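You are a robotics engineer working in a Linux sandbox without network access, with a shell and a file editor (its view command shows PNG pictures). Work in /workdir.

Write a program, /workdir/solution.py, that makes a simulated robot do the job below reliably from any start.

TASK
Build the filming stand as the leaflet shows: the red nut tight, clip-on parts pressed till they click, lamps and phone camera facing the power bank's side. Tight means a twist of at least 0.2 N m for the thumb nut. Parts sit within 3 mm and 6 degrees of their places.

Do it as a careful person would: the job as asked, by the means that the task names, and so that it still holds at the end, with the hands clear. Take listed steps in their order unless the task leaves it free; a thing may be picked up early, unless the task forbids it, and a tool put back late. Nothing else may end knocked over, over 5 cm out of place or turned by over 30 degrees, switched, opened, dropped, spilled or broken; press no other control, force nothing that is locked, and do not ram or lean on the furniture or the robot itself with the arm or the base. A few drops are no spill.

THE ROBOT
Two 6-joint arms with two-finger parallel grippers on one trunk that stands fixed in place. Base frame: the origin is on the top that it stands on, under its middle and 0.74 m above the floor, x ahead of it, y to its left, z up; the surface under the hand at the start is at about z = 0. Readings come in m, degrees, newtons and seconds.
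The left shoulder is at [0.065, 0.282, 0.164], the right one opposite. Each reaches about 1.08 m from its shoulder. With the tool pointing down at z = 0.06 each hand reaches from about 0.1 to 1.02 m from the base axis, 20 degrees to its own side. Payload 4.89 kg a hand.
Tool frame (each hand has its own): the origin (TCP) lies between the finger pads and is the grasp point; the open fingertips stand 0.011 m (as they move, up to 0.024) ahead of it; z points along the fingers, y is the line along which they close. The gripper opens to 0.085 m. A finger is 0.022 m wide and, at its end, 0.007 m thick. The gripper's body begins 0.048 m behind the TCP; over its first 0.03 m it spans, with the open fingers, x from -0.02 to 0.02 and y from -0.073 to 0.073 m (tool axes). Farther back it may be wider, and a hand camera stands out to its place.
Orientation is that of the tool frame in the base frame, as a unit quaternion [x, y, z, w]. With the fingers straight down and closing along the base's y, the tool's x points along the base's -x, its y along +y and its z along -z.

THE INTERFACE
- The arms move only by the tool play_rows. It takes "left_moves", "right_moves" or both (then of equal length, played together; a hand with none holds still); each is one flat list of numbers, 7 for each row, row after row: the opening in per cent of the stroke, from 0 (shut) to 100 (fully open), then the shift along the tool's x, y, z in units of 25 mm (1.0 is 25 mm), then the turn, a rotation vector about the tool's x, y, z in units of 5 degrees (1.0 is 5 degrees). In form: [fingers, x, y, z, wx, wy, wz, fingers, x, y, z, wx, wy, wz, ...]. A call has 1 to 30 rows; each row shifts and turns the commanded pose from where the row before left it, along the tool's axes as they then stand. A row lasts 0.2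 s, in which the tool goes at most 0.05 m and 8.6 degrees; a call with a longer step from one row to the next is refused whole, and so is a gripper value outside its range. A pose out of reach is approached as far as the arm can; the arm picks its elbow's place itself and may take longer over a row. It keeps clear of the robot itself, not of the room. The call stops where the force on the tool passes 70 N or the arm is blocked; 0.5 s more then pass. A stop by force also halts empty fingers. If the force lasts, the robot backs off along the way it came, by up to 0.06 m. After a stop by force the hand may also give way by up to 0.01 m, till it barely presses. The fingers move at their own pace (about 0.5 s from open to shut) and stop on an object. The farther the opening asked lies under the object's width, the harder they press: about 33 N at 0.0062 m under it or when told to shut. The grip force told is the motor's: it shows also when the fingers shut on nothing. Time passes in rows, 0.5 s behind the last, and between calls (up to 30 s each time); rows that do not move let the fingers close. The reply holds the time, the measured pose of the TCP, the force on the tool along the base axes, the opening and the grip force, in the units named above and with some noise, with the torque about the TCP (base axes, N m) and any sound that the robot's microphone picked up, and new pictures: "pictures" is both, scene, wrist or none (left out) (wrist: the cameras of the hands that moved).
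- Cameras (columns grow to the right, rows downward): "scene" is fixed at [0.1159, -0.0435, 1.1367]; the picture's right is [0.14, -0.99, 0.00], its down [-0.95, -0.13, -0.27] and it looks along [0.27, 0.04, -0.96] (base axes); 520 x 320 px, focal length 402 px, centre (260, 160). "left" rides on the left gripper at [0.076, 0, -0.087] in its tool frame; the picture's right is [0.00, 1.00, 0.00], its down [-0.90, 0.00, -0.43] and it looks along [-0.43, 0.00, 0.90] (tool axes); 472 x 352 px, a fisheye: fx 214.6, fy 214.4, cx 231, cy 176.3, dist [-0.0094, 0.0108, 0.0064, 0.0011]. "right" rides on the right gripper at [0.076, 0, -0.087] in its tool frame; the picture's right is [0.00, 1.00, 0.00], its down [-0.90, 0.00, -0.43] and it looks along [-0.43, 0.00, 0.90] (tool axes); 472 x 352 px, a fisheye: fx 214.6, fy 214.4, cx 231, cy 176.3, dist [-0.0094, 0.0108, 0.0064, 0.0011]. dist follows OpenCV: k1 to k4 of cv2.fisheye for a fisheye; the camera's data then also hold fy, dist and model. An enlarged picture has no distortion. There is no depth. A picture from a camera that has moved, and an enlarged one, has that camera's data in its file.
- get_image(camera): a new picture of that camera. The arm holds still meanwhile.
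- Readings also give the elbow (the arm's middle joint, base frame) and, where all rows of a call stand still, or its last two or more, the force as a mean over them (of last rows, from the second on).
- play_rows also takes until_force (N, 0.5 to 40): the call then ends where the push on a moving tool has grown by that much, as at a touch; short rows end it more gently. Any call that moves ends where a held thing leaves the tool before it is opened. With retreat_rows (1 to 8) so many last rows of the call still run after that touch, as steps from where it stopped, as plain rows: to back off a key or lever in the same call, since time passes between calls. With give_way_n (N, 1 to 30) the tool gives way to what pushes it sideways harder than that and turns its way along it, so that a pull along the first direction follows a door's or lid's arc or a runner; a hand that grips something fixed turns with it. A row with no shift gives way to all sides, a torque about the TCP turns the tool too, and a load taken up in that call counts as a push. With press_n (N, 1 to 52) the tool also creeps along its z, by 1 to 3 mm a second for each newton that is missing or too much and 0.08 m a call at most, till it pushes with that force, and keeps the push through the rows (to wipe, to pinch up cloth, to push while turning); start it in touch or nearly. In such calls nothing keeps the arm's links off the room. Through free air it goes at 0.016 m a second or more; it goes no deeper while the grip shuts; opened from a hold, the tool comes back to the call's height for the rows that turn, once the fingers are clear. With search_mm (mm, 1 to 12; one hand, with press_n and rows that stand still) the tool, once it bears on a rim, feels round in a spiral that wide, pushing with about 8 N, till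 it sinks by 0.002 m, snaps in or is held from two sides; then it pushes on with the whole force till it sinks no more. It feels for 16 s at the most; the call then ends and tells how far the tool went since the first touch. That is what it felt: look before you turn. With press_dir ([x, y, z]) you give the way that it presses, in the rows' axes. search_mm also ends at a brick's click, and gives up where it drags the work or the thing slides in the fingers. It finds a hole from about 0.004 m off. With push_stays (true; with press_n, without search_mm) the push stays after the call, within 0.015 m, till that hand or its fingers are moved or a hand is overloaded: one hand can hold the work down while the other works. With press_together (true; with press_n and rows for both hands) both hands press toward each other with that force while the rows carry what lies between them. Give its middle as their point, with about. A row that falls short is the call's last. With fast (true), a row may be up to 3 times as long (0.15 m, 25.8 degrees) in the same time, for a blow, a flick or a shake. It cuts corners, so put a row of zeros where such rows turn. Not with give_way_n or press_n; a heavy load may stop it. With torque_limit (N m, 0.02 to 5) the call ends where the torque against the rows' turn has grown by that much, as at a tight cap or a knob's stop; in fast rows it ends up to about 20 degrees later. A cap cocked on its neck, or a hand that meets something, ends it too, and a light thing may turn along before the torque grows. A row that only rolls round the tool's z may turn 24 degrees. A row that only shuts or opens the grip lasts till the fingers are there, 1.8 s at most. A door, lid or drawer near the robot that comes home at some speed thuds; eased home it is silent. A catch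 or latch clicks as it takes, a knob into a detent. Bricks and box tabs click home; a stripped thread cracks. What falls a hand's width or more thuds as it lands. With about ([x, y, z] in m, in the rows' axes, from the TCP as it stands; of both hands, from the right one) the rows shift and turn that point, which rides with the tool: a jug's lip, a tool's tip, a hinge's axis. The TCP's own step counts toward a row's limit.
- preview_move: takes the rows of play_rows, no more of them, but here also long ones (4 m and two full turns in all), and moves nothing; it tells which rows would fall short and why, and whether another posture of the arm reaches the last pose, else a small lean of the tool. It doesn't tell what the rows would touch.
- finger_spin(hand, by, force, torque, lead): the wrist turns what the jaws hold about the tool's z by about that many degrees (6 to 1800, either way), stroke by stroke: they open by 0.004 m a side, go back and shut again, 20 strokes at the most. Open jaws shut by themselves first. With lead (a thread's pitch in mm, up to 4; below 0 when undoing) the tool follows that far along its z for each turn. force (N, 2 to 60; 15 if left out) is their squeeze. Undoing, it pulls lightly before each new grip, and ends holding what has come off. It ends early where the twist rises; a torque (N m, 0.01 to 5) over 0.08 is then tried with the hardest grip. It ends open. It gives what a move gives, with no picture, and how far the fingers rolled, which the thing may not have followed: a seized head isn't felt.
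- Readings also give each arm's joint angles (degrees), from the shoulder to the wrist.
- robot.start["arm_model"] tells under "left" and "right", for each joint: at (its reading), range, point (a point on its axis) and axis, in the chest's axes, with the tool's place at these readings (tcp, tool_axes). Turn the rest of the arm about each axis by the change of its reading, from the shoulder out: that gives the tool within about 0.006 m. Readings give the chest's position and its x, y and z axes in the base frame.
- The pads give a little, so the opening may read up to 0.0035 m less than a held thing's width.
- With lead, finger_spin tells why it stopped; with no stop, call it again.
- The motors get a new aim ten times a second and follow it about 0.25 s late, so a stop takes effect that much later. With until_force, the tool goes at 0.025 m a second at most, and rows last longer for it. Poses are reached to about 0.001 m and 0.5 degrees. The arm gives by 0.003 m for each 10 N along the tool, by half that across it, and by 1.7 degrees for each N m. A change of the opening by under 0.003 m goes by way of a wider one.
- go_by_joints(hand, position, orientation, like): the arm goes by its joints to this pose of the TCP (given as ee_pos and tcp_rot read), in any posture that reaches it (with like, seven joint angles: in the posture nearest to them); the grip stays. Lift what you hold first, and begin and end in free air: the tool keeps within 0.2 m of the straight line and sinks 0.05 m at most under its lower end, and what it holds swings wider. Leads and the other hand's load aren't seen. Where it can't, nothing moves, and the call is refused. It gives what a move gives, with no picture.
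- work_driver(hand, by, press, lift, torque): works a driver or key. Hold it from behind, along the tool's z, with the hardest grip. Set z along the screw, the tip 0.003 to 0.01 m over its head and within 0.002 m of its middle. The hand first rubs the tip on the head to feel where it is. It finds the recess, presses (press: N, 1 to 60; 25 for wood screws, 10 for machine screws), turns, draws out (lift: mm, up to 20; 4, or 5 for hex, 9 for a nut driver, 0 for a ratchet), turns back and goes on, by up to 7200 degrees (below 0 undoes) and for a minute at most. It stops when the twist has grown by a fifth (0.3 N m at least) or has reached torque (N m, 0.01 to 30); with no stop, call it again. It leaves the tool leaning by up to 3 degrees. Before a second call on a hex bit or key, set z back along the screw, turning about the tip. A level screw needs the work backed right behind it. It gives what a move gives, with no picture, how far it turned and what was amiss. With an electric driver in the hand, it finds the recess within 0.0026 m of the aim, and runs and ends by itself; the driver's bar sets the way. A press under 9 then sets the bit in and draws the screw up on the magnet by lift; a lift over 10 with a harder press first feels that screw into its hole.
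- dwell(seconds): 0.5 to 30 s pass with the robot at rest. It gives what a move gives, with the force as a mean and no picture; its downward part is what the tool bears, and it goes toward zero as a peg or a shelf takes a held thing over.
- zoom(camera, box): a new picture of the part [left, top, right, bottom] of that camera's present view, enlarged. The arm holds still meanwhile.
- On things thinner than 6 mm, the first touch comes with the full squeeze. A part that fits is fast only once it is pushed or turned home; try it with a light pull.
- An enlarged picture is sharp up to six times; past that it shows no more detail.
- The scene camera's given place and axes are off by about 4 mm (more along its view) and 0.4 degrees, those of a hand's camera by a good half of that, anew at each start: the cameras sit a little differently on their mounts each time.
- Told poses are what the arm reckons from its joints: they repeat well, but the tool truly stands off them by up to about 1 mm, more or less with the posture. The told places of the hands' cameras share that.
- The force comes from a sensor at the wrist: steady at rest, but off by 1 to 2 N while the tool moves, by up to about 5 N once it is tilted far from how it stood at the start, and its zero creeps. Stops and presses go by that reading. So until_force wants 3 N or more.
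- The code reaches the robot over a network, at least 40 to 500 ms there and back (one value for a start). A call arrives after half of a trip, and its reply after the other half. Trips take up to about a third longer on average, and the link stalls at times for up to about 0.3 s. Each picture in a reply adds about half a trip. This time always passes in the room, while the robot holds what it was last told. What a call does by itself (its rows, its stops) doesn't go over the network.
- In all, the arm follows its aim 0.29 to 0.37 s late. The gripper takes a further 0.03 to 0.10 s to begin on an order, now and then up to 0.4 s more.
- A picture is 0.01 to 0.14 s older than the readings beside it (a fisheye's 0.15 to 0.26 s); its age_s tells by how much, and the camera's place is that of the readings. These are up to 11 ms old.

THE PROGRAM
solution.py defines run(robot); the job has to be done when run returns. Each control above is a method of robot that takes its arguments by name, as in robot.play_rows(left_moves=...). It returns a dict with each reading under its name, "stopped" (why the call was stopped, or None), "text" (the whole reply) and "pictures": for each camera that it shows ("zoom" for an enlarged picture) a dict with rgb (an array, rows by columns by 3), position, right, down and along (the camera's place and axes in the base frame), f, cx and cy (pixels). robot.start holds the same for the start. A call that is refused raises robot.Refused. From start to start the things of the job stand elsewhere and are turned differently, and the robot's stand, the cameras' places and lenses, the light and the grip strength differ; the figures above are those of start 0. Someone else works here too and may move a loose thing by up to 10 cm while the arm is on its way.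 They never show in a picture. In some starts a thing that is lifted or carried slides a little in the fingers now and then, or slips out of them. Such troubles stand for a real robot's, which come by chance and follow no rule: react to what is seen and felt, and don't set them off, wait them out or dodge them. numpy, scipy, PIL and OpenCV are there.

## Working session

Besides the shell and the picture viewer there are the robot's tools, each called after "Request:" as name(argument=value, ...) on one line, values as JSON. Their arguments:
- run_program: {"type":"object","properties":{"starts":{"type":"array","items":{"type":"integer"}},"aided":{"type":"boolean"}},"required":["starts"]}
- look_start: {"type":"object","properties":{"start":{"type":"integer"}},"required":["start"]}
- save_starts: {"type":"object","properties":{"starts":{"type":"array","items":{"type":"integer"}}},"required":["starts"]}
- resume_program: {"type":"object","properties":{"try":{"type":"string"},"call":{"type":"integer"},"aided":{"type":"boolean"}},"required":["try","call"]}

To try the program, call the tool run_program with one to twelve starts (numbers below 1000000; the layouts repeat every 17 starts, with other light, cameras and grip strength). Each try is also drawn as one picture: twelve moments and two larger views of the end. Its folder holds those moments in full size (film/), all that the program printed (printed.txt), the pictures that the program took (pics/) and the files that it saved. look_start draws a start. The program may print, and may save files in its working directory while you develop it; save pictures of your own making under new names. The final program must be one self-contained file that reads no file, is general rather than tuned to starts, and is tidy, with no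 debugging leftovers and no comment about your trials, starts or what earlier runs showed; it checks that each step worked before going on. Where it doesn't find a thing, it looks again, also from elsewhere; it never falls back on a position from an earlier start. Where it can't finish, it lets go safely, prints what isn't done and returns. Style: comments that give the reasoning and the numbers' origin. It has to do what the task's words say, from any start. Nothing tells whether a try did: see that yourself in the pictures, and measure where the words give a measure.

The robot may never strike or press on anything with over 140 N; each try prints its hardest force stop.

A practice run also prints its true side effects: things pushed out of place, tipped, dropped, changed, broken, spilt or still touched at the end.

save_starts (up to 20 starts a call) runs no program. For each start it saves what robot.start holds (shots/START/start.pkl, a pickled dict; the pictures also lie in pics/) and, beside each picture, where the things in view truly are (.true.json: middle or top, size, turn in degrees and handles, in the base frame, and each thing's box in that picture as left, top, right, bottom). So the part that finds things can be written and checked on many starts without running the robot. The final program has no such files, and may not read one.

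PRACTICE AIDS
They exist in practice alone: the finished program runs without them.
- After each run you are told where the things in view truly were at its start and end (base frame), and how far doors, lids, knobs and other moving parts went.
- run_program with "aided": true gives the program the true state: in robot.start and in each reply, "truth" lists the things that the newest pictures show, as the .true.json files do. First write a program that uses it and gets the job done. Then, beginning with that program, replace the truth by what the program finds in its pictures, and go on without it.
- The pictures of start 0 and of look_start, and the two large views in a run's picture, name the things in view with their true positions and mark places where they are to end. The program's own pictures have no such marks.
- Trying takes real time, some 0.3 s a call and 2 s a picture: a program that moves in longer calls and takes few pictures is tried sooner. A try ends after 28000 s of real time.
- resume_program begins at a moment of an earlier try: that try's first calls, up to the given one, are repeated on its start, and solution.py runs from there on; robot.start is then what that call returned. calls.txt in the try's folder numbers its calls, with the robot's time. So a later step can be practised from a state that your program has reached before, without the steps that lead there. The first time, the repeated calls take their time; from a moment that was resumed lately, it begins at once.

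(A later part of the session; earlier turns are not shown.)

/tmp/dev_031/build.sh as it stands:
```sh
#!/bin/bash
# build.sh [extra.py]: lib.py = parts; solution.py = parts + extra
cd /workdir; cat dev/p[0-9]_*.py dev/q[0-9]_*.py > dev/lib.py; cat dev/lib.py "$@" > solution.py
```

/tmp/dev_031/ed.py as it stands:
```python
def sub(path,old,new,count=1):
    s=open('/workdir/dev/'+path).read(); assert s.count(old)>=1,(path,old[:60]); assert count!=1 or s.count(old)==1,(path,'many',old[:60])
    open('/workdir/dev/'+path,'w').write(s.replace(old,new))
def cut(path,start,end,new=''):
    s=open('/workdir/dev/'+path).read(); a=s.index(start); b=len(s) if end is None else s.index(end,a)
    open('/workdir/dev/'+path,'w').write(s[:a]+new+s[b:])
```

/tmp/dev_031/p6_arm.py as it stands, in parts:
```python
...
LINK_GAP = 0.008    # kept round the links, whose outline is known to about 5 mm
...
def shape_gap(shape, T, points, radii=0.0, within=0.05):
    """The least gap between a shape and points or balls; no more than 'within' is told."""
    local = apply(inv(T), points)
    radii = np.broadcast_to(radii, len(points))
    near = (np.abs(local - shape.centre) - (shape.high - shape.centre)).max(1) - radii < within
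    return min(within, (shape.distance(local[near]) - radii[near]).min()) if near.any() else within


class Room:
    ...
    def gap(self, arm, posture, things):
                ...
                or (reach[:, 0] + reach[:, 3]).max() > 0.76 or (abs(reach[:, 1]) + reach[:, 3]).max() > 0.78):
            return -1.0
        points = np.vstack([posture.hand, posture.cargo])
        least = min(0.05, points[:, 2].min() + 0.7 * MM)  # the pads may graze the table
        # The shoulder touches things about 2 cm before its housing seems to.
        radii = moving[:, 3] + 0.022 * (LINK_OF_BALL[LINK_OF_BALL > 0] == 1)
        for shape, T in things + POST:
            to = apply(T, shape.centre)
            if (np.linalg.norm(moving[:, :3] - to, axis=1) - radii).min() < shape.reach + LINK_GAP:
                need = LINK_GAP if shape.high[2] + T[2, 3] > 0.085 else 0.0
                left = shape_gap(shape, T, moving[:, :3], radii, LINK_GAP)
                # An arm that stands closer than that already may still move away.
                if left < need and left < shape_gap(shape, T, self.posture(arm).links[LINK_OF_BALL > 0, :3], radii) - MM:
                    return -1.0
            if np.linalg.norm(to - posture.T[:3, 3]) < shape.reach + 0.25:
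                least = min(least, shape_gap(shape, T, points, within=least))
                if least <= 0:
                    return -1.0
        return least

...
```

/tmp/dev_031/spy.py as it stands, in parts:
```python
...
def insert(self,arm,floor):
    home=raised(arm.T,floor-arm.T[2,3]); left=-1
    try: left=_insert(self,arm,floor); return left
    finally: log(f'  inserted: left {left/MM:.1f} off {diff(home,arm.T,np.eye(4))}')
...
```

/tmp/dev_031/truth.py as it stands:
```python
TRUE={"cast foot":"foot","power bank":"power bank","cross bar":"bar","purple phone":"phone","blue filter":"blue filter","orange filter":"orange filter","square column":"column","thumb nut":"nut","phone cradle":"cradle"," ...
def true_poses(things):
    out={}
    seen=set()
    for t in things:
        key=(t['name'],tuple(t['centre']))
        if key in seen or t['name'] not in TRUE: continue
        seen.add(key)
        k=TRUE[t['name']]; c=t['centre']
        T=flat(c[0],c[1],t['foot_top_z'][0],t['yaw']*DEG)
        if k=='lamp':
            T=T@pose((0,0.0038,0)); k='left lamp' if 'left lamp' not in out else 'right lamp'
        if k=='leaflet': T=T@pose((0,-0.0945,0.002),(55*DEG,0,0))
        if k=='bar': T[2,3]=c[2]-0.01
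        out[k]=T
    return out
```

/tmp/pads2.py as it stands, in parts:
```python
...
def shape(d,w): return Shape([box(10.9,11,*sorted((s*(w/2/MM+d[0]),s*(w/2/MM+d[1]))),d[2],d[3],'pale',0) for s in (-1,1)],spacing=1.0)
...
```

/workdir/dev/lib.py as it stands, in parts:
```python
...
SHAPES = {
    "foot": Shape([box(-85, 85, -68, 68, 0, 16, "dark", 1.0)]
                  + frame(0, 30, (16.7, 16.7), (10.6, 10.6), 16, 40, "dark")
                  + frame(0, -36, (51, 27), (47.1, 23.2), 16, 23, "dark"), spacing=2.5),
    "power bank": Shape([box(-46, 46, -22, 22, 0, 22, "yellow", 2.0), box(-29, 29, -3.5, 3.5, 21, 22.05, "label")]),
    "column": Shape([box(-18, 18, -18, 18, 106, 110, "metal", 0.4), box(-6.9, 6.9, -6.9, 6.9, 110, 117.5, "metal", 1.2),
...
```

```bash
cd /workdir; export OMP_NUM_THREADS=1 OPENBLAS_NUM_THREADS=1; python3 - <<'E'
import sys; sys.path.insert(0,'/workdir/dev')
from ed import *
sub('p6_arm.py','''            if (np.linalg.norm(moving[:, :3] - to, axis=1) - radii).min() < shape.reach + LINK_GAP:
                need = LINK_GAP if shape.high[2] + T[2, 3] > 0.085 else 0.0
                left = shape_gap(shape, T, moving[:, :3], radii, LINK_GAP)
''','''            # Low things pass under the shoulder. The leaflet gets a wide berth, as only its print is measured.
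            need = 0.03 if shape is SHAPES["leaflet"] else LINK_GAP * (shape.high[2] + T[2, 3] > 0.085)
            if (np.linalg.norm(moving[:, :3] - to, axis=1) - radii).min() < shape.reach + need:
                left = shape_gap(shape, T, moving[:, :3], radii, need)
''')
E
dev/build.sh dev/truth.py dev/spy.py dev/x_run.py; (timeout 560 python3 dev/flow.py 0 1 2 3 4 5 6 7 8 > /tmp/o1.txt 2>&1 & timeout 560 python3 dev/flow.py 9 10 11 12 13 14 15 16 > /tmp/o2.txt 2>&1; wait); cat /tmp/o1.txt /tmp/o2.txt | cut -c1-260 | head -c 6000; cat dev/recover.py | head -c 3000
```

```text
0 6s calls 336 power :l44 column:l36 bar:l56 nut:r27 cradle:r20 microp:r16 left l:l54 right :r54 windsh:l32 blue f:l3 orange:l3 phone:l8
1 8s calls 330 power :r44 column:l36 bar:r56 nut:r27 cradle:r20 microp:r16 left l:r54 right :r54 windsh:r32/15 blue f:l3 orange:l3 phone:l8
2 7s calls 340 power :r44/15 column:l36 bar:r56 nut:r27 cradle:r20 microp:l16/15 left l:r54 right :r54 windsh:l32 blue f:l3 orange:l3 phone:l8
3 6s calls 340 power :r44 column:l36 bar:r56 nut:l27 cradle:l20/15 microp:r16 left l:l54 right :r54 windsh:r32 blue f:l3 orange:l3 phone:l8
4 8s calls 339 power :r44 column:l36 bar:r56 nut:l27 cradle:r20/30 microp:r16 left l:l54 right :r54 windsh:r32 blue f:l3 orange:l3 phone:l8
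5 12s calls 360 power :l44 column:l36 nut:r27 DOWN bar:r56 nut:r27 cradle:l20 microp:r16 left l:l54 right :l54 windsh:r32 blue f:l3 orange:l3 phone:l8
6 8s calls 340 power :r44 column:l36 bar:r56 nut:r27 cradle:l20 microp:r16 left l:l54/15 right :r54 windsh:r32 blue f:l3 orange:l3 phone:l8
7 10s calls 329 power :l44 column:l36 bar:r56 nut:r27 cradle:r20 microp:r16/15 left l:r54 right :r54 windsh:r32/15 blue f:l3 orange:l3 phone:l8
8 7s calls 326 power :l44 column:l36 bar:l56 nut:r27 cradle:r20 microp:r16 left l:r54 right :r54 windsh:r32 blue f:l3 orange:l3 phone:l8
9 7s calls 333 power :l44 column:l36 bar:r56 nut:r27 cradle:r20/15 microp:r16 left l:r54 right :r54 windsh:r32 blue f:l3 orange:r3 phone:l8
10 7s calls 335 power :l44/15 column:l36 bar:l56 nut:r27 cradle:r20 microp:l16/15 left l:r54 right :r54 windsh:r32 blue f:l3 orange:l3 phone:l8
11 8s calls 342 power :r44/15 column:l36 bar:r56 nut:r27 cradle:r20 microp:l16 left l:r54 right :l54 windsh:r32 blue f:l3 orange:l3 phone:l8
12 11s calls 354 power :r44 column:r36 nut:r27/15 DOWN bar:l56 nut:r27 cradle:l20/15 microp:r16 left l:r54 right :r54 windsh:r32 blue f:l3 orange:l3 phone:l8
13 10s calls 337 power :l44 column:l36 bar:r56 nut:l27 cradle:r20 microp:r16 left l:r54 right :r54 windsh:r32 blue f:r3 orange:r3 phone:l8
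14 6s calls 325 power :l44 column:l36 bar:l56 nut:l27 cradle:l20 microp:r16 left l:l54 right :r54 windsh:l32 blue f:l3 orange:l3 phone:l8
15 5s calls 327 power :l44 column:r36 bar:r56 nut:r27 cradle:r20/15 microp:r16 left l:r54 right :r54 windsh:r32 blue f:l3 orange:l3 phone:l8
16 8s calls 329 power :l44 column:r36/15 bar:r56 nut:r27 cradle:r20 microp:r16 left l:r54 right :r54/30 windsh:l32/15 blue f:l3 orange:l3 phone:l8
"""recover.py first last [part]: offline recovery from a random fall"""
import sys; sys.path.insert(0,'/workdir/dev')
from flow import *
def case(seed,only=None):
    rng=np.random.default_rng(seed); names=list(STEPS); name=only or names[seed%12]
    def job(b,truth,notes):
        room=b.room; room.least_swing={}
        for n,T in truth.items(): room.shift(room.things[n],T)
        for n in names[:names.index(name)]:
            t=room.things[n]; t.T=b.seat(t); t.host=room.things[STEPS[n].host]
        th=room.things[name]; a,c=th.centre[:2],b.seat(th)[:2,3]
        for k in range(2000):
            R=Rotation.create_group('O')[int(rng.integers(24))]
            T=laid_level(th,pose((0,0,-1),(Rotation.from_rotvec((0,0,rng.uniform(0,6.28)))*R).as_rotvec()))
            p=apply(T,th.skin); size=np.ptp(p,axis=0)
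            if size[2]>1.3*np.sort(th.shape.high-th.shape.low)[1] or th.kind in THIN and size[2]>0.012 or name=='bar' and size[2]>0.03: continue
            if th.shape.round.all() and abs(T[2,2])<0.9: T=T@flat(0,0,0,np.arctan2(T[2,1],T[2,0]))
            at=a+rng.random()*(c-a)+rng.normal(0,0.05,2); T=moved(T,(*(at-apply(T,th.shape.centre)[:2]),0)); p=apply(T,th.skin)
            if min(shape_gap(s,W,p) for s,W in room.around(th)+POST)>0.001 and np.hypot(p[:,0]-.06,abs(p[:,1])-.42).min()>0.08 and p[:,0].min()>0: break
        th.T=T; near=min((shape_gap(t.shape,t.T,p),t.name) for t in room.things.values() if t is not th)
        notes.append(f'#{seed} [{name} up{np.round(T[2,:3]).astype(int).tolist()} at {np.round(th.centre[:2],2)} {near[1]} {near[0]/MM:.0f}]')
        b.mount(th)
    return play(seed%17,job=job)
if __name__=='__main__':
    for seed in range(int(sys.argv[1]),int(sys.argv[2])): case(seed,*sys.argv[3:])
```

```bash
cd /workdir; cat dev/p1_geom.py dev/p2_shape.py
```

```text
import collections
import functools
import itertools
import re

import cv2
import numpy as np
from scipy.spatial import ConvexHull
from scipy.spatial.distance import cdist
from scipy.spatial.transform import Rotation

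MM = 0.001
DEG = np.pi / 180
HANDS = ("left", "right")


class Trouble(Exception):
    """A step did not work out; the text says what was seen or felt."""


class NoWay(Trouble):
    """No clear way was found."""


class Hopeless(Trouble):
    """All that could be tried has been."""


# ----------------------------------------------------------------------------
# Poses: 4 x 4 matrices
# ----------------------------------------------------------------------------

def pose(at=(0, 0, 0), turn=(0, 0, 0)):
    """The pose with this origin and this rotation vector."""
    T = np.eye(4)
    T[:3, :3] = cv2.Rodrigues(np.array(turn, float))[0]
    T[:3, 3] = at
    return T


def flat(x, y, z=0.0, yaw=0.0):
    return pose((x, y, z), (0, 0, yaw))


def inv(T):
    out = np.eye(4)
    out[:3, :3] = T[:3, :3].T
    out[:3, 3] = -T[:3, :3].T @ T[:3, 3]
    return out


def apply(T, points):
    return np.asarray(points, float) @ T[:3, :3].T + T[:3, 3]


def moved(T, by):
    """T shifted along the base axes."""
    return pose(by) @ T


def raised(T, by):
    return moved(T, (0, 0, by))


def turned(T, yaw, about):
    """T turned about the vertical through a point of its own frame."""
    centre = apply(T, about)
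    return pose(centre, (0, 0, yaw)) @ pose(-centre) @ T


def turn_of(T):
    return Rotation.from_matrix(T[:3, :3]).as_rotvec()


def yaw_of(T):
    return np.arctan2(T[1, 0], T[0, 0])


def lean_of(T):
    """The angle between a pose's z and the vertical."""
    return np.arccos(np.clip(T[2, 2], -1, 1))


def apart(A, B):
    """Distance and angle between two poses."""
    return np.linalg.norm(A[:3, 3] - B[:3, 3]), np.linalg.norm(turn_of(inv(A) @ B))


def between(A, B, s):
    T = A @ pose(turn=s * turn_of(inv(A) @ B))
    T[:3, 3] = (1 - s) * A[:3, 3] + s * B[:3, 3]
    return T


def unit(v):
    return v / np.maximum(np.linalg.norm(v, axis=-1, keepdims=True), 1e-12)


def tool_down(at, yaw=0.0, tilt=0.0):
    """A tool pose with the fingers down. At yaw 0 the camera is on the -x side;
    a tilt swings the fingers away from the camera, about the closing line."""
    return pose(at, (0, 0, yaw)) @ pose(turn=(0, np.pi - tilt, 0))


# ----------------------------------------------------------------------------
# Shapes: unions of boxes and upright round solids, given in mm
# ----------------------------------------------------------------------------

def box(x0, x1, y0, y1, z0, z1, tint, bevel=0.6):
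    return dict(lo=np.array([x0, y0, z0]) * MM, hi=np.array([x1, y1, z1]) * MM,
                tint=tint, bevel=bevel * MM, radii=None)


def disc(x, y, radius, z0, z1, tint, top=None):
    """A cylinder, or a cone's frustum if the top radius is given."""
    top = radius if top is None else top
    r = min(radius, top)
    solid = box(x - r, x + r, y - r, y + r, z0, z1, tint, 0)
    solid["radii"] = (radius * MM, top * MM)
    return solid


def dome(radius, z, tint):
    """Half a ball. Thin discs inside it stand in for its bulk; its only edge is its outline."""
    heights = radius * np.array([0, 0.1, 0.4, 0.65, 0.85, 0.98])
    discs = [dict(disc(0, 0, np.sqrt(radius ** 2 - top ** 2), z + low, z + top, tint), bevel=None)
             for low, top in zip(heights, heights[1:])]
    discs[0]["ball"] = radius * MM
    return discs


def frame(x, y, outer, inner, z0, z1, tint):
    """Four walls round a rectangular hole; the sizes are half widths."""
    (ox, oy), (ix, iy) = outer, inner
    return [box(x - ox, x + ox, y - oy, y - iy, z0, z1, tint, 0.3),
            box(x - ox, x + ox, y + iy, y + oy, z0, z1, tint, 0.3),
            box(x - ox, x - ix, y - iy, y + iy, z0, z1, tint, 0.3),
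            box(x + ix, x + ox, y - iy, y + iy, z0, z1, tint, 0.3)]


def bore(x, y, radius, z, up=1):
    """The rim of a round hole in a level face that looks up (1) or down (-1)."""
    return np.array([x, y, z]) * MM, radius * MM, up


class Shape:
    """What a thing hides, what it bumps into and which edges it shows."""

    def __init__(self, solids, bores=(), spacing=1.5):
        self.solids, self.bores, self.spacing = solids, bores, spacing * MM
        self.lo = np.array([s["lo"] for s in solids])
        self.hi = np.array([s["hi"] for s in solids])
        self.round = np.array([s["radii"] is not None for s in solids])
        self.mid, self.half = (self.lo + self.hi) / 2, (self.hi - self.lo) / 2
        self.low, self.high = self.lo.min(0), self.hi.max(0)
        self.centre = (self.low + self.high) / 2
        self.reach = np.linalg.norm(self.high - self.centre)
        self.tints = np.array([s["tint"] for s in solids])
        self.sharp = None

    def distance(self, points):
        """Signed distance of points (own frame) from the surface."""
        d = points[:, None] - self.mid
        q = np.abs(d) - self.half
        if self.round.any():
            ring = np.hypot(d[:, self.round, 0], d[:, self.round, 1]) - self.half[self.round, 0]
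            q[:, self.round, 0], q[:, self.round, 1] = ring, -1.0
        return (np.linalg.norm(np.maximum(q, 0), axis=2) + np.minimum(q.max(2), 0)).min(1)

    def first_hit(self, eye, points, shrink=0.25 * MM):
        """For each line from the eye to a point (own frame): the share of it that
        lies before the first solid (inf if it meets none), and that solid."""
        d = (points - eye)[:, None]
        d = np.where(np.abs(d) < 1e-9, 1e-9, d)
        a, b = (self.lo + shrink - eye) / d, (self.hi - shrink - eye) / d
        enter, leave = np.minimum(a, b), np.maximum(a, b)
        if self.round.any():
            o = (eye - self.mid[self.round])[:, :2]
            dd = (d[..., :2] ** 2).sum(2)
            near = -(d[..., :2] * o).sum(2) / dd
            room = near ** 2 - ((o ** 2).sum(1) - (self.half[self.round, 0] - shrink) ** 2) / dd
            span = np.where(room > 0, np.sqrt(np.abs(room)), -1e3)
            enter[:, self.round, :2] = (near - span)[..., None]
            leave[:, self.round, :2] = (near + span)[..., None]
        enter, leave = enter.max(2), leave.min(2)
        enter = np.where((enter < leave) & (leave > 0), enter, np.inf)
        return enter.min(1), enter.argmin(1)

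    def hides(self, eye, points, shrink=0.25 * MM):
        return self.first_hit(eye, points, shrink)[0] < 1

    def _sharp_edges(self):
        """Points on the outward edges, each with its two faces' normals and its bevel."""
        rows = []
        for s in self.solids:
            mid, half = (s["lo"] + s["hi"]) / 2, (s["hi"] - s["lo"]) / 2
            if s["radii"] is None:
                for k, a, b in itertools.product(range(3), (-1, 1), (-1, 1)):
                    along, n1, n2 = np.eye(3)[k], a * np.eye(3)[k - 1], b * np.eye(3)[k - 2]
                    count = int(2 * half[k] / self.spacing)
                    for t in (np.arange(count) - (count - 1) / 2) * self.spacing:
                        rows.append([*(mid + (n1 + n2) * half + t * along), *n1, *n2, s["bevel"]])
            elif s["bevel"] is not None:
                for radius, up in zip(s["radii"], (-1, 1)):
                    for n in self._circle(radius):
                        rows.append([*(mid + radius * n + (0, 0, up * half[2])), *n, 0, 0, up, 0])
        rows = np.array(rows)
        # An edge is real where the three quarters round it are empty.
        p, n1, n2 = rows[:, :3], rows[:, 3:6], rows[:, 6:9]
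        step = 0.2 * MM
        real = np.all([self.distance(p + step * (a * n1 + b * n2)) > 0
                       for a, b in ((1, 1), (1, -1), (-1, 1))], axis=0)
        rims = [[*(mid + radius * n), *-n, 0, 0, up, 0]
                for mid, radius, up in self.bores for n in self._circle(radius)]
        return np.vstack([rows[real]] + rims)

    def _circle(self, radius):
        angles = np.linspace(0, 2 * np.pi, max(8, int(2 * np.pi * radius / self.spacing)), endpoint=False)
        return np.stack([np.cos(angles), np.sin(angles), 0 * angles], axis=1)

    def edges(self, eye):
        """The edge points seen from the eye (own frame): places, tangents and
        whether each is an outline rather than a crease between two seen faces."""
        if self.sharp is None:
            self.sharp = self._sharp_edges()
        p, n1, n2, bevel = np.split(self.sharp, [3, 6, 9], axis=1)
        sight = unit(eye - p)
        c1, c2 = (sight * n1).sum(1, keepdims=True), (sight * n2).sum(1, keepdims=True)
        outline = c1 * c2 < 0
        # On a rounded edge the outline lies where the sight line grazes it.
        graze = unit(np.abs(c2) * n1 + np.abs(c1) * n2)
        p = p + bevel * (np.where(outline, graze, unit(n1 + n2)) - n1 - n2)
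        probe = self.sharp[:, :3] + 0.1 * MM * (n1 + n2)
        facing = np.maximum(c1, c2)[:, 0] > 0.03
        found = [(p[facing], np.cross(n1, n2)[facing], outline[facing, 0], probe[facing])]
        for s in self.solids:
            off = eye - (*(s["lo"] + s["hi"])[:2] / 2, s["lo"][2])
            if "ball" in s:
                radius, towards = s["ball"], unit(off)
                sine, across = radius / np.linalg.norm(off), unit(np.cross(off, (0.01, 0, 1)))
                n = sine * towards + np.sqrt(1 - sine ** 2) * self._circle(radius) @ [across, np.cross(towards, across), towards]
                n = n[n[:, 2] > 0]
                q = eye - off + radius * n
                found.append((q, unit(np.cross(towards, n)), np.ones(len(n), bool), q + 0.1 * MM * n))
            if s["radii"] is None or s["bevel"] is None:
                continue
            (r0, r1), height = s["radii"], s["hi"][2] - s["lo"][2]
            cosine = (r0 + (r1 - r0) * off[2] / height) / max(np.hypot(off[0], off[1]), 1e-9)
            count = int(height / self.spacing)
            if abs(cosine) >= 1 or not count:
                continue
            share = ((np.arange(count) + 0.5) / count)[:, None]
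            for way in (-1, 1):
                angle = np.arctan2(off[1], off[0]) + way * np.arccos(cosine)
                n = np.array([np.cos(angle), np.sin(angle), 0])
                line = (r1 - r0) * n + (0, 0, height)
                q = eye - off + r0 * n + share * line
                found.append((q, np.tile(unit(line), (count, 1)), np.ones(count, bool), q + 0.1 * MM * n))
        p, tangent, outline, probe = (np.concatenate(column) for column in zip(*found))
        seen = ~self.hides(eye, probe, shrink=0.0)
        return p[seen], tangent[seen], outline[seen]

    def skin(self, spacing):
        """Points spread over the surface."""
        points = []
        for s in self.solids:
            axes = [np.linspace(a, b, max(2, int((b - a) / spacing) + 2)) for a, b in zip(s["lo"], s["hi"])]
            grid = np.stack(np.meshgrid(*axes), -1).reshape(-1, 3)
            grid = grid[((grid == s["lo"]) | (grid == s["hi"])).any(1)]
            if s["radii"] is not None:
                mid = (s["lo"] + s["hi"])[:2] / 2
                d = grid[:, :2] - mid
                grid[:, :2] = mid + unit(d) * np.abs(d).max(1, keepdims=True)
            points.append(grid)
        points = np.vstack(points)
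        return points[self.distance(points) > -0.1 * MM]
```

```bash
cd /workdir; sed -n '1,/^class Fit/p' dev/p3_view.py; cat dev/p7_eyes.py; sed -n 72,84p dev/p5_parts.py
```

```text
# ----------------------------------------------------------------------------
# Pictures, and fitting a shape's edges to them
# ----------------------------------------------------------------------------

def camera_pose(picture):
    axes = np.array([picture["right"], picture["down"], picture["along"]]).T
    return pose(picture["position"], Rotation.from_matrix(axes).as_rotvec())


class View:
    """One enlarged (hence undistorted) picture with its camera."""

    def __init__(self, picture, T, screens):
        self.rgb, self.T, self.eye = picture["rgb"], T, T[:3, 3]
        self.f = picture["f"]
        self.centre = np.array([picture["cx"], picture["cy"]]) - 0.5
        self.size = np.array(self.rgb.shape[1::-1])
        # (shape, pose) pairs of the robot that may stand in the way
        self.screens, self.known = screens, {}
        # The gamma lifts the creases of the near-black parts out of the grain.
        self.soft = cv2.GaussianBlur((self.rgb.astype(np.float32) / 255) ** 0.6, (0, 0), 0.8)

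    def project(self, points):
        local = apply(inv(self.T), points)
        return local[..., :2] / np.maximum(local[..., 2:], 1e-3) * self.f + self.centre

    def inside(self, pixels, border=2):
        return ((pixels > border) & (pixels < self.size - 1 - border)).all(-1)

    def shows(self, centres, reach):
        """Whether things of this reach about these centres are at least partly in the picture."""
        depth = (centres - self.eye) @ self.T[:3, 2]
        return self.inside(self.project(centres), -0.7 * reach * self.f / np.maximum(depth, 0.05)[..., None]) & (depth > 0.03)

    def blocked(self, points, others=()):
        """Which points the robot or the other things hide."""
        return hidden(self.eye, points, self.screens + list(others), 1.0 * MM)

    def rays(self):
        """For every third pixel, the point at a depth of 1 m."""
        columns, rows = np.meshgrid(*[np.arange(1, n, 3) for n in self.size])
        return apply(self.T, np.dstack([(np.dstack([columns, rows]) - self.centre) / self.f, np.ones(rows.shape)]))

    def depths(self, things, margin):
        """For each of the rays, the depth at which it meets any of these things, grown by the margin."""
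        depths = np.full(self.rays.shape[:2], np.inf, np.float32)
        for shape, T in things:
            key = shape, T.tobytes(), margin
                near = in_line(self.eye, self.rays, shape, T, margin)
                self.known[key] = near, shape.first_hit(apply(inv(T), self.eye), apply(inv(T), self.rays[near]), -margin)[0]
            near, depth = self.known[key]
            depths[near] = np.minimum(depths[near], depth)
        return depths

    def enlarged(self, coarse):
        return np.repeat(np.repeat(np.pad(coarse, (0, 1), "edge"), 3, 0), 3, 1)[:self.size[1], :self.size[0]]

    def backdrop(self, others):
        """A picture of the depth beyond which the robot or these things hide all; 0 round its rim."""
        depths = np.minimum(self.depths(self.screens, 4 * MM), self.depths(others, 0.0))
        return np.pad(self.enlarged(depths)[1:-1, 1:-1], 1)

    def open_table(self, others=()):
        """A picture that is True where the table is seen, away from the robot and these things."""
        rays = self.rays - self.eye
        x, y, _ = (self.eye + rays * self.eye[2] / np.maximum(-rays[..., 2:], 0.05)).transpose(2, 0, 1)
        free = np.isinf(self.depths(self.screens + list(others), 4 * MM))
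        return self.enlarged(free & (x > -0.02) & (x < 0.85) & (abs(y) < 0.63))

    def creases(self):
        """For each direction, a picture of how surely (0 to 255) a sharp edge runs that way near a pixel."""
        down, right = np.gradient(self.soft, axis=(0, 1))
        steepest, maps = np.sqrt((down ** 2 + right ** 2).sum(2)), []
        sharp = np.maximum(steepest - cv2.blur(steepest, (7, 7)), 0)
        for angle in np.arange(BINS) * np.pi / BINS:
            across = np.linalg.norm(down * np.cos(angle) - right * np.sin(angle), axis=2) / (steepest + 1e-9)
            merit = cv2.GaussianBlur((sharp / (sharp + FAIR_EDGE / 2) * across ** 4).astype(np.float32), (0, 0), 1)
            maps.append(cv2.GaussianBlur(cv2.dilate(merit, np.ones((3, 3))), (0, 0), 1))
        return (255 * np.minimum(2 * np.array(maps), 1)).astype(np.uint8)

    def tints(self):
        """For each tint, a picture of how surely (0 to 255) a pixel has it.

        Exposure and colour cast change from picture to picture, so colours are
        taken relative to the pale table, the brighter half of what is seen of it."""
        rgb = cv2.GaussianBlur(self.rgb.astype(np.float32), (0, 0), 0.8)
        free = self.open_table()
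        table = (rgb[free] if free.mean() > 0.05 else rgb.reshape(-1, 3))[::7]
        table = np.median(table[table.min(1) >= np.median(table.min(1))], axis=0)
        level = np.log(rgb / (table + 1) + 0.06)
        red, green, blue = level.transpose(2, 0, 1)
        chroma = (red - blue) + 1j * (2 * green - red - blue)
        strength = np.abs(chroma)
        # Shadows reach down to 0.6 of the table's brightness, the dark parts up to 0.45.
        dim = ramp(level.max(2), -0.45, -0.72)
        tints = {name: ramp(strength, *span) * ramp(np.abs(np.angle(chroma / np.exp(1j * hue * DEG))) / DEG, 2 * wide, wide)
                 for name, (hue, wide, span) in HUES.items()}
        tints["dark"] = dim * ramp(strength, 0.38, 0.22)
        tints["ink"] = np.maximum(dim, ramp(strength, 0.15, 0.3))
        tints.update({name: 1 - tints[other] for name, other in LACKS.items()})
        # Bare metal mirrors the table; only its fine edges give it away.
        slope = np.hypot(*np.gradient(self.soft.mean(2)))
        slope = ramp(slope - cv2.blur(slope, (9, 9)), 0.001, 0.005)
        slope[cv2.dilate(cv2.erode(tints["ink"], np.ones((5, 5))), np.ones((11, 11))) > 0.6] = 0
        tints["metal"] = ramp(cv2.GaussianBlur(slope, (0, 0), 0.005 * self.f / self.eye[2]), 0, 0.2)
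        return {name: (255 * value).astype(np.uint8) for name, value in tints.items()}


# Hue (degrees), its spread, and the strengths over which a colour comes to count,
# in the plane of log(R/B) and log(G^2/RB)
HUES = {"red": (-37, 12, (0.35, 0.7)), "orange": (11, 7, (0.7, 0.95)), "wood": (7, 10, (0.22, 0.38)),
        "yellow": (33, 8, (0.35, 0.65)), "green": (95, 20, (0.25, 0.5)), "blue": (188, 15, (0.12, 0.25)),
        "purple": (252, 18, (0.18, 0.36))}
# Greys look lighter or darker as they mirror the lights; each is told only by its lack of another tint.
LACKS = {"pale": "ink", "bright": "dark", "glass": "purple", "label": "yellow"}


def ramp(value, none, full):
    return np.clip((value - none) / (full - none), 0, 1)


def in_line(eye, points, shape, T, margin):
    """Which of the lines from the eye through the points pass near a shape."""
    to = apply(T, shape.centre) - eye
    return to @ to - (unit(points - eye) @ to) ** 2 < (shape.reach + 2 * margin) ** 2


def hidden(eye, points, things, margin):
    """Which points lie behind any of these (shape, pose) pairs, grown by the margin."""
    behind = np.zeros(len(points), bool)
    for shape, T in things:
        near = ~behind & in_line(eye, points, shape, T, margin)
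        if near.any():
            behind[near] = shape.hides(apply(inv(T), eye), apply(inv(T), points[near]), -margin)
    return behind


def sample(image, pixels):
    """Bilinear values of an image at an array of pixel places."""
    flat_pixels = np.clip(pixels.reshape(-1, 2), -10, 4000).astype(np.float32)
    count = len(flat_pixels)
    padded = np.zeros((count // 512 + 1, 512, 2), np.float32)
    padded.reshape(-1, 2)[:count] = flat_pixels
    values = cv2.remap(image, padded, None, cv2.INTER_LINEAR, borderMode=cv2.BORDER_REPLICATE)
    return values.reshape(-1, *image.shape[2:])[:count].reshape(*pixels.shape[:-1], *image.shape[2:])


class Trace:
    """A shape's visible edge points in one view, and how strong an edge the
    picture shows at each distance across them."""

    def __init__(self, view, shape, T, others, span):
        self.view = view
        local, tangent, outline = shape.edges(apply(inv(T), view.eye))
        points = apply(T, local)
        pixels = view.project(points)
        along = view.project(points + MM * tangent @ T[:3, :3].T) - pixels
        self.scale = view.f / np.linalg.norm(apply(T, shape.centre) - view.eye)  # pixels per m
        length = np.linalg.norm(along, axis=1) / (self.scale * MM)
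        keep = view.inside(pixels) & (length > 0.3)
        self.framed = int(keep.sum())
        keep[keep] = ~view.blocked(points[keep], others)
        self.local, self.points, self.pixels = local[keep], points[keep], pixels[keep]
        self.outline = outline[keep]
        along = unit(along[keep])
        self.normal = along[:, ::-1] * (1, -1)
        # Foreshortened edges and creases say less than outlines seen square on.
        self.weight = np.minimum(length[keep], 1) * np.where(self.outline, 1.0, 0.5)
        self.radius = int(np.clip(span * self.scale, 3, 90)) + 1
        across = np.arange(-self.radius - 1, self.radius + 2)[None, :, None] * self.normal[:, None]
        run = min(2.0, 0.6 * MM * self.scale)
        profile = sum(sample(view.soft, (self.pixels + k * run * along)[:, None] + across)
                      for k in (-1, 0, 1)) / 3
        self.slope = np.linalg.norm(profile[:, 2:] - profile[:, :-2], axis=2) / 2

    def pull(self, motions):
        """Pixels across each edge for a unit of each motion (6-vectors: shift, turn about the origin)."""
        columns = [self.view.project(self.points + 1e-4 * (m[:3] + np.cross(m[3:], self.points))) - self.pixels
                   for m in motions]
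        return np.stack([(c * self.normal).sum(1) / 1e-4 for c in columns], axis=1)

    def merit(self):
        """0 to 1 at each distance: a clear edge counts no more than a fair one, and
        only near the crest of its slope, so that a soft shadow counts little."""
        floor = np.median(self.slope, axis=1, keepdims=True) if self.radius > 8 else 0.0
        crest = cv2.dilate(self.slope, np.ones((1, 5), np.uint8))
        rise = np.maximum(self.slope - floor, 0)
        return rise / (rise + FAIR_EDGE) * (self.slope / (crest + 1e-9)) ** 2

    def nearest(self, width):
        """The distance to the most likely edge about each point, and its merit."""
        s = self.slope
        crest = np.zeros(s.shape, bool)
        crest[:, 1:-1] = (s[:, 1:-1] >= s[:, :-2]) & (s[:, 1:-1] > s[:, 2:])
        offsets = np.arange(-self.radius, self.radius + 1)
        k = np.clip((crest * np.sqrt(s) * np.exp(-0.5 * (offsets / width) ** 2)).argmax(1), 1, len(offsets) - 2)
        rows = np.arange(len(s))
        a, b, c = s[rows, k - 1], s[rows, k], s[rows, k + 1]
        shift = np.clip(0.5 * (a - c) / np.minimum(a - 2 * b + c, -1e-9), -0.5, 0.5)
        return offsets[k] + shift, crest[rows, k] * b ** 2 / (b ** 2 + FAIR_EDGE ** 2)


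# The grain's slope is about 0.004 of full scale a pixel, a faint crease's 0.015.
FAIR_EDGE = 0.012


def freedoms(axes, **spans):
    """Motions along (x, y, z) and about (rx, ry, rz) the axes of a pose, each
    with how far it is searched."""
    motions = []
    for name in spans:
        axis = axes[:3, "xyz".index(name[-1])]
        motions.append([*axis, 0, 0, 0] if len(name) == 1 else [*np.cross(axes[:3, 3], axis), *axis])
    return np.array(motions), np.array(list(spans.values()), float)


def nudge(T, motion, pivot):
    """T after a motion, taken as a true turn about the pivot."""
    shift = motion[:3] + np.cross(motion[3:], pivot)
    return pose(pivot + shift, motion[3:]) @ pose(-pivot) @ T


class Fit:
# ----------------------------------------------------------------------------
# Taking pictures
# ----------------------------------------------------------------------------

class Eyes:
    """The two hand cameras. mounts holds each one's true pose in its told frame."""

    def __init__(self, room):
        self.room, self.robot = room, room.robot
        self.lenses = self.robot.start["pictures"]
        self.mounts = {hand: np.eye(4) for hand in HANDS}
        self.in_tool = {hand: inv(arm.T) @ camera_pose(self.lenses[hand]) for hand, arm in room.arms.items()}

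    def screens(self):
        """The robot's own parts, as shapes that may hide something."""
        screens = list(POST)
        for arm in self.room.arms.values():
            screens.append((gripper(round(min(arm.opening, STROKE) / MM))[0], arm.T))
            screens.append((Shape([disc(0, 0, 76, 0, 25, "dark")]), flat(*arm.linkage.base[:2])))
            _, ends, radii = arm.linkage.forward(arm.q)
            for (a, b), radius in zip(ends, radii / MM + 4):
                z = unit(b - a)
                turn = unit(np.cross((0, 0, 1), z) + (1e-9, 0, 0)) * np.arccos(np.clip(z[2], -1, 1))
                length = np.linalg.norm(b - a) / MM
                # The last link ends at the gripper; its end must not swallow the hand's camera.
                beyond = 0 if np.linalg.norm(b - arm.T[:3, 3]) < 0.16 else radius
                screens.append((Shape([disc(0, 0, radius, -0.5 * radius, length + beyond, "dark")]), pose(a, turn)))
        return screens

    def take(self, camera, window):
        picture = self.robot.zoom(camera=camera, box=[int(round(v)) for v in window])["pictures"]["zoom"]
        # The told places of tool and camera drift apart by up to 1 mm with the posture.
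        # What counts is where things are from the tool, so the camera's is taken from that.
        tool = apply(camera_pose(picture), inv(self.in_tool[camera])[:3, 3])
        told = moved(camera_pose(picture), self.room.arms[camera].T[:3, 3] - tool)
        return View(picture, told @ self.mounts[camera], self.screens())

    def raw_pixels(self, camera, points):
        """Where points lie in a camera's whole picture; the fisheyes are
        equidistant to within 1 per cent, which is enough to frame a part."""
        lens = self.lenses[camera]
        local = apply(inv(self.room.arms[camera].T @ self.in_tool[camera]), points)
        angle = np.arctan2(np.hypot(local[:, :1], local[:, 1:2]), local[:, 2:])
        return unit(local[:, :2]) * angle * lens["f"] + (lens["cx"], lens["cy"])

    def close_up(self, camera, points, border=6):
        """An enlarged picture that frames the points."""
        size = np.array(self.lenses[camera]["rgb"].shape[1::-1])
        pixels = self.raw_pixels(camera, np.asarray(points))
        low, high = np.clip(pixels.min(0) - border, 0, size), np.clip(pixels.max(0) + border, 0, size)
        # Past six times there is no more detail; past 50 degrees a flat picture is too stretched.
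        half = np.clip((high - low) / 2, size.min() / 10, 130)
        middle = np.clip((low + high) / 2, half, size - half)
        return self.take(camera, [*(middle - half), *(middle + half)])

    def calibrate(self, arm):
        """Find the camera's true place, some 2 mm off the told one, by the pale strip that
        it sees on the side of each open fingertip; False if these can't be made out."""
        y = arm.opening / MM / 2
        strips = Shape([box(10.9, 11, *sorted((way * (y + 1.87), way * (y + 6.92))), -26.9, 7.1, "pale", 0)
                        for way in (-1, 1)], spacing=1.0)
        views = [self.close_up(arm.hand, apply(arm.T, [low, high]), 22) for low, high in zip(strips.lo, strips.hi)]
        for view in views:
            view.screens = []
        # The rubber's edges beside the strips can be mistaken for theirs, so several distances are tried.
        ray = unit(arm.T[:3, 3] - views[0].eye)
        free = freedoms(arm.T, x=0.005, y=0.006, z=0.004, rx=0.01, ry=0.01, rz=0.01)
        fit = max((Fit(strips, moved(arm.T, d * MM * ray), views, free) for d in range(-8, 9, 4)), key=lambda f: f.score)
        if fit.score < 0.8:
            return False
        seen = inv(views[0].T) @ fit.T
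        self.mounts[arm.hand] = self.mounts[arm.hand] @ inv(views[0].T) @ arm.T @ inv(seen)
        return True


NAMES = ["leaflet", "foot", "block", "bar rest", *STEPS]

# The robot's middle post with its plate, and the pole that leans back from it
POST = [(Shape([disc(0, 0, 48, 0, 90, "dark"), box(-115, 75, -28, 28, 88, 112, "dark")]), np.eye(4)),
        (Shape([disc(0, 0, 18, 0, 950, "dark")]), pose((-0.004, 0, 0.1), (0, -13.2 * DEG, 0)))]

STROKE = 0.085


def fingertip(opening):
    """How far the fingertips stand ahead of the TCP: 11 mm when open, more as
    the 57.5 mm links, 37 mm out and 44 mm forward when open, swing in."""
    out = 0.037 - (STROKE - opening) / 2
```

```bash
cd /workdir; ls dev | head -c 3000; cat dev/build.sh; wc -l dev/p*.py dev/q*.py
```

```text
brief.sh
build.sh
data.py
dbg.py
det.py
det1.py
det2.py
drops.py
ed.py
explib.py
fake.py
flow.py
grid.py
held.py
layouts.pkl
lg.sh
lib.py
lv.py
measure.py
mkdata.py
mv.py
old_find.py
old_view.py
oldlib.py
p1_geom.py
p2_shape.py
p3_view.py
p4_kin.py
p5_parts.py
p6_arm.py
p7_eyes.py
p8_find.py
p9_scout.py
previews.pkl
q1_plan.py
q2_build.py
recover.py
rect.py
sets
slides.py
spy.py
state.py
truth.py
x_basic.py
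x_col.py
x_drop.py
x_drop2.py
x_hands.py
x_mech.py
x_pads.py
x_pop.py
x_run.py
x_survey.py
x_truthspot.py
x_twist.py
z_run.py
#!/bin/bash
# build.sh [extra.py]: lib.py = parts; solution.py = parts + extra
cd /workdir; cat dev/p[0-9]_*.py dev/q[0-9]_*.py > dev/lib.py; cat dev/lib.py "$@" > solution.py
   104 dev/p1_geom.py
   174 dev/p2_shape.py
   311 dev/p3_view.py
    77 dev/p4_kin.py
   143 dev/p5_parts.py
   427 dev/p6_arm.py
    75 dev/p7_eyes.py
   237 dev/p8_find.py
   247 dev/p9_scout.py
   246 dev/q1_plan.py
   547 dev/q2_build.py
  2588 total
```

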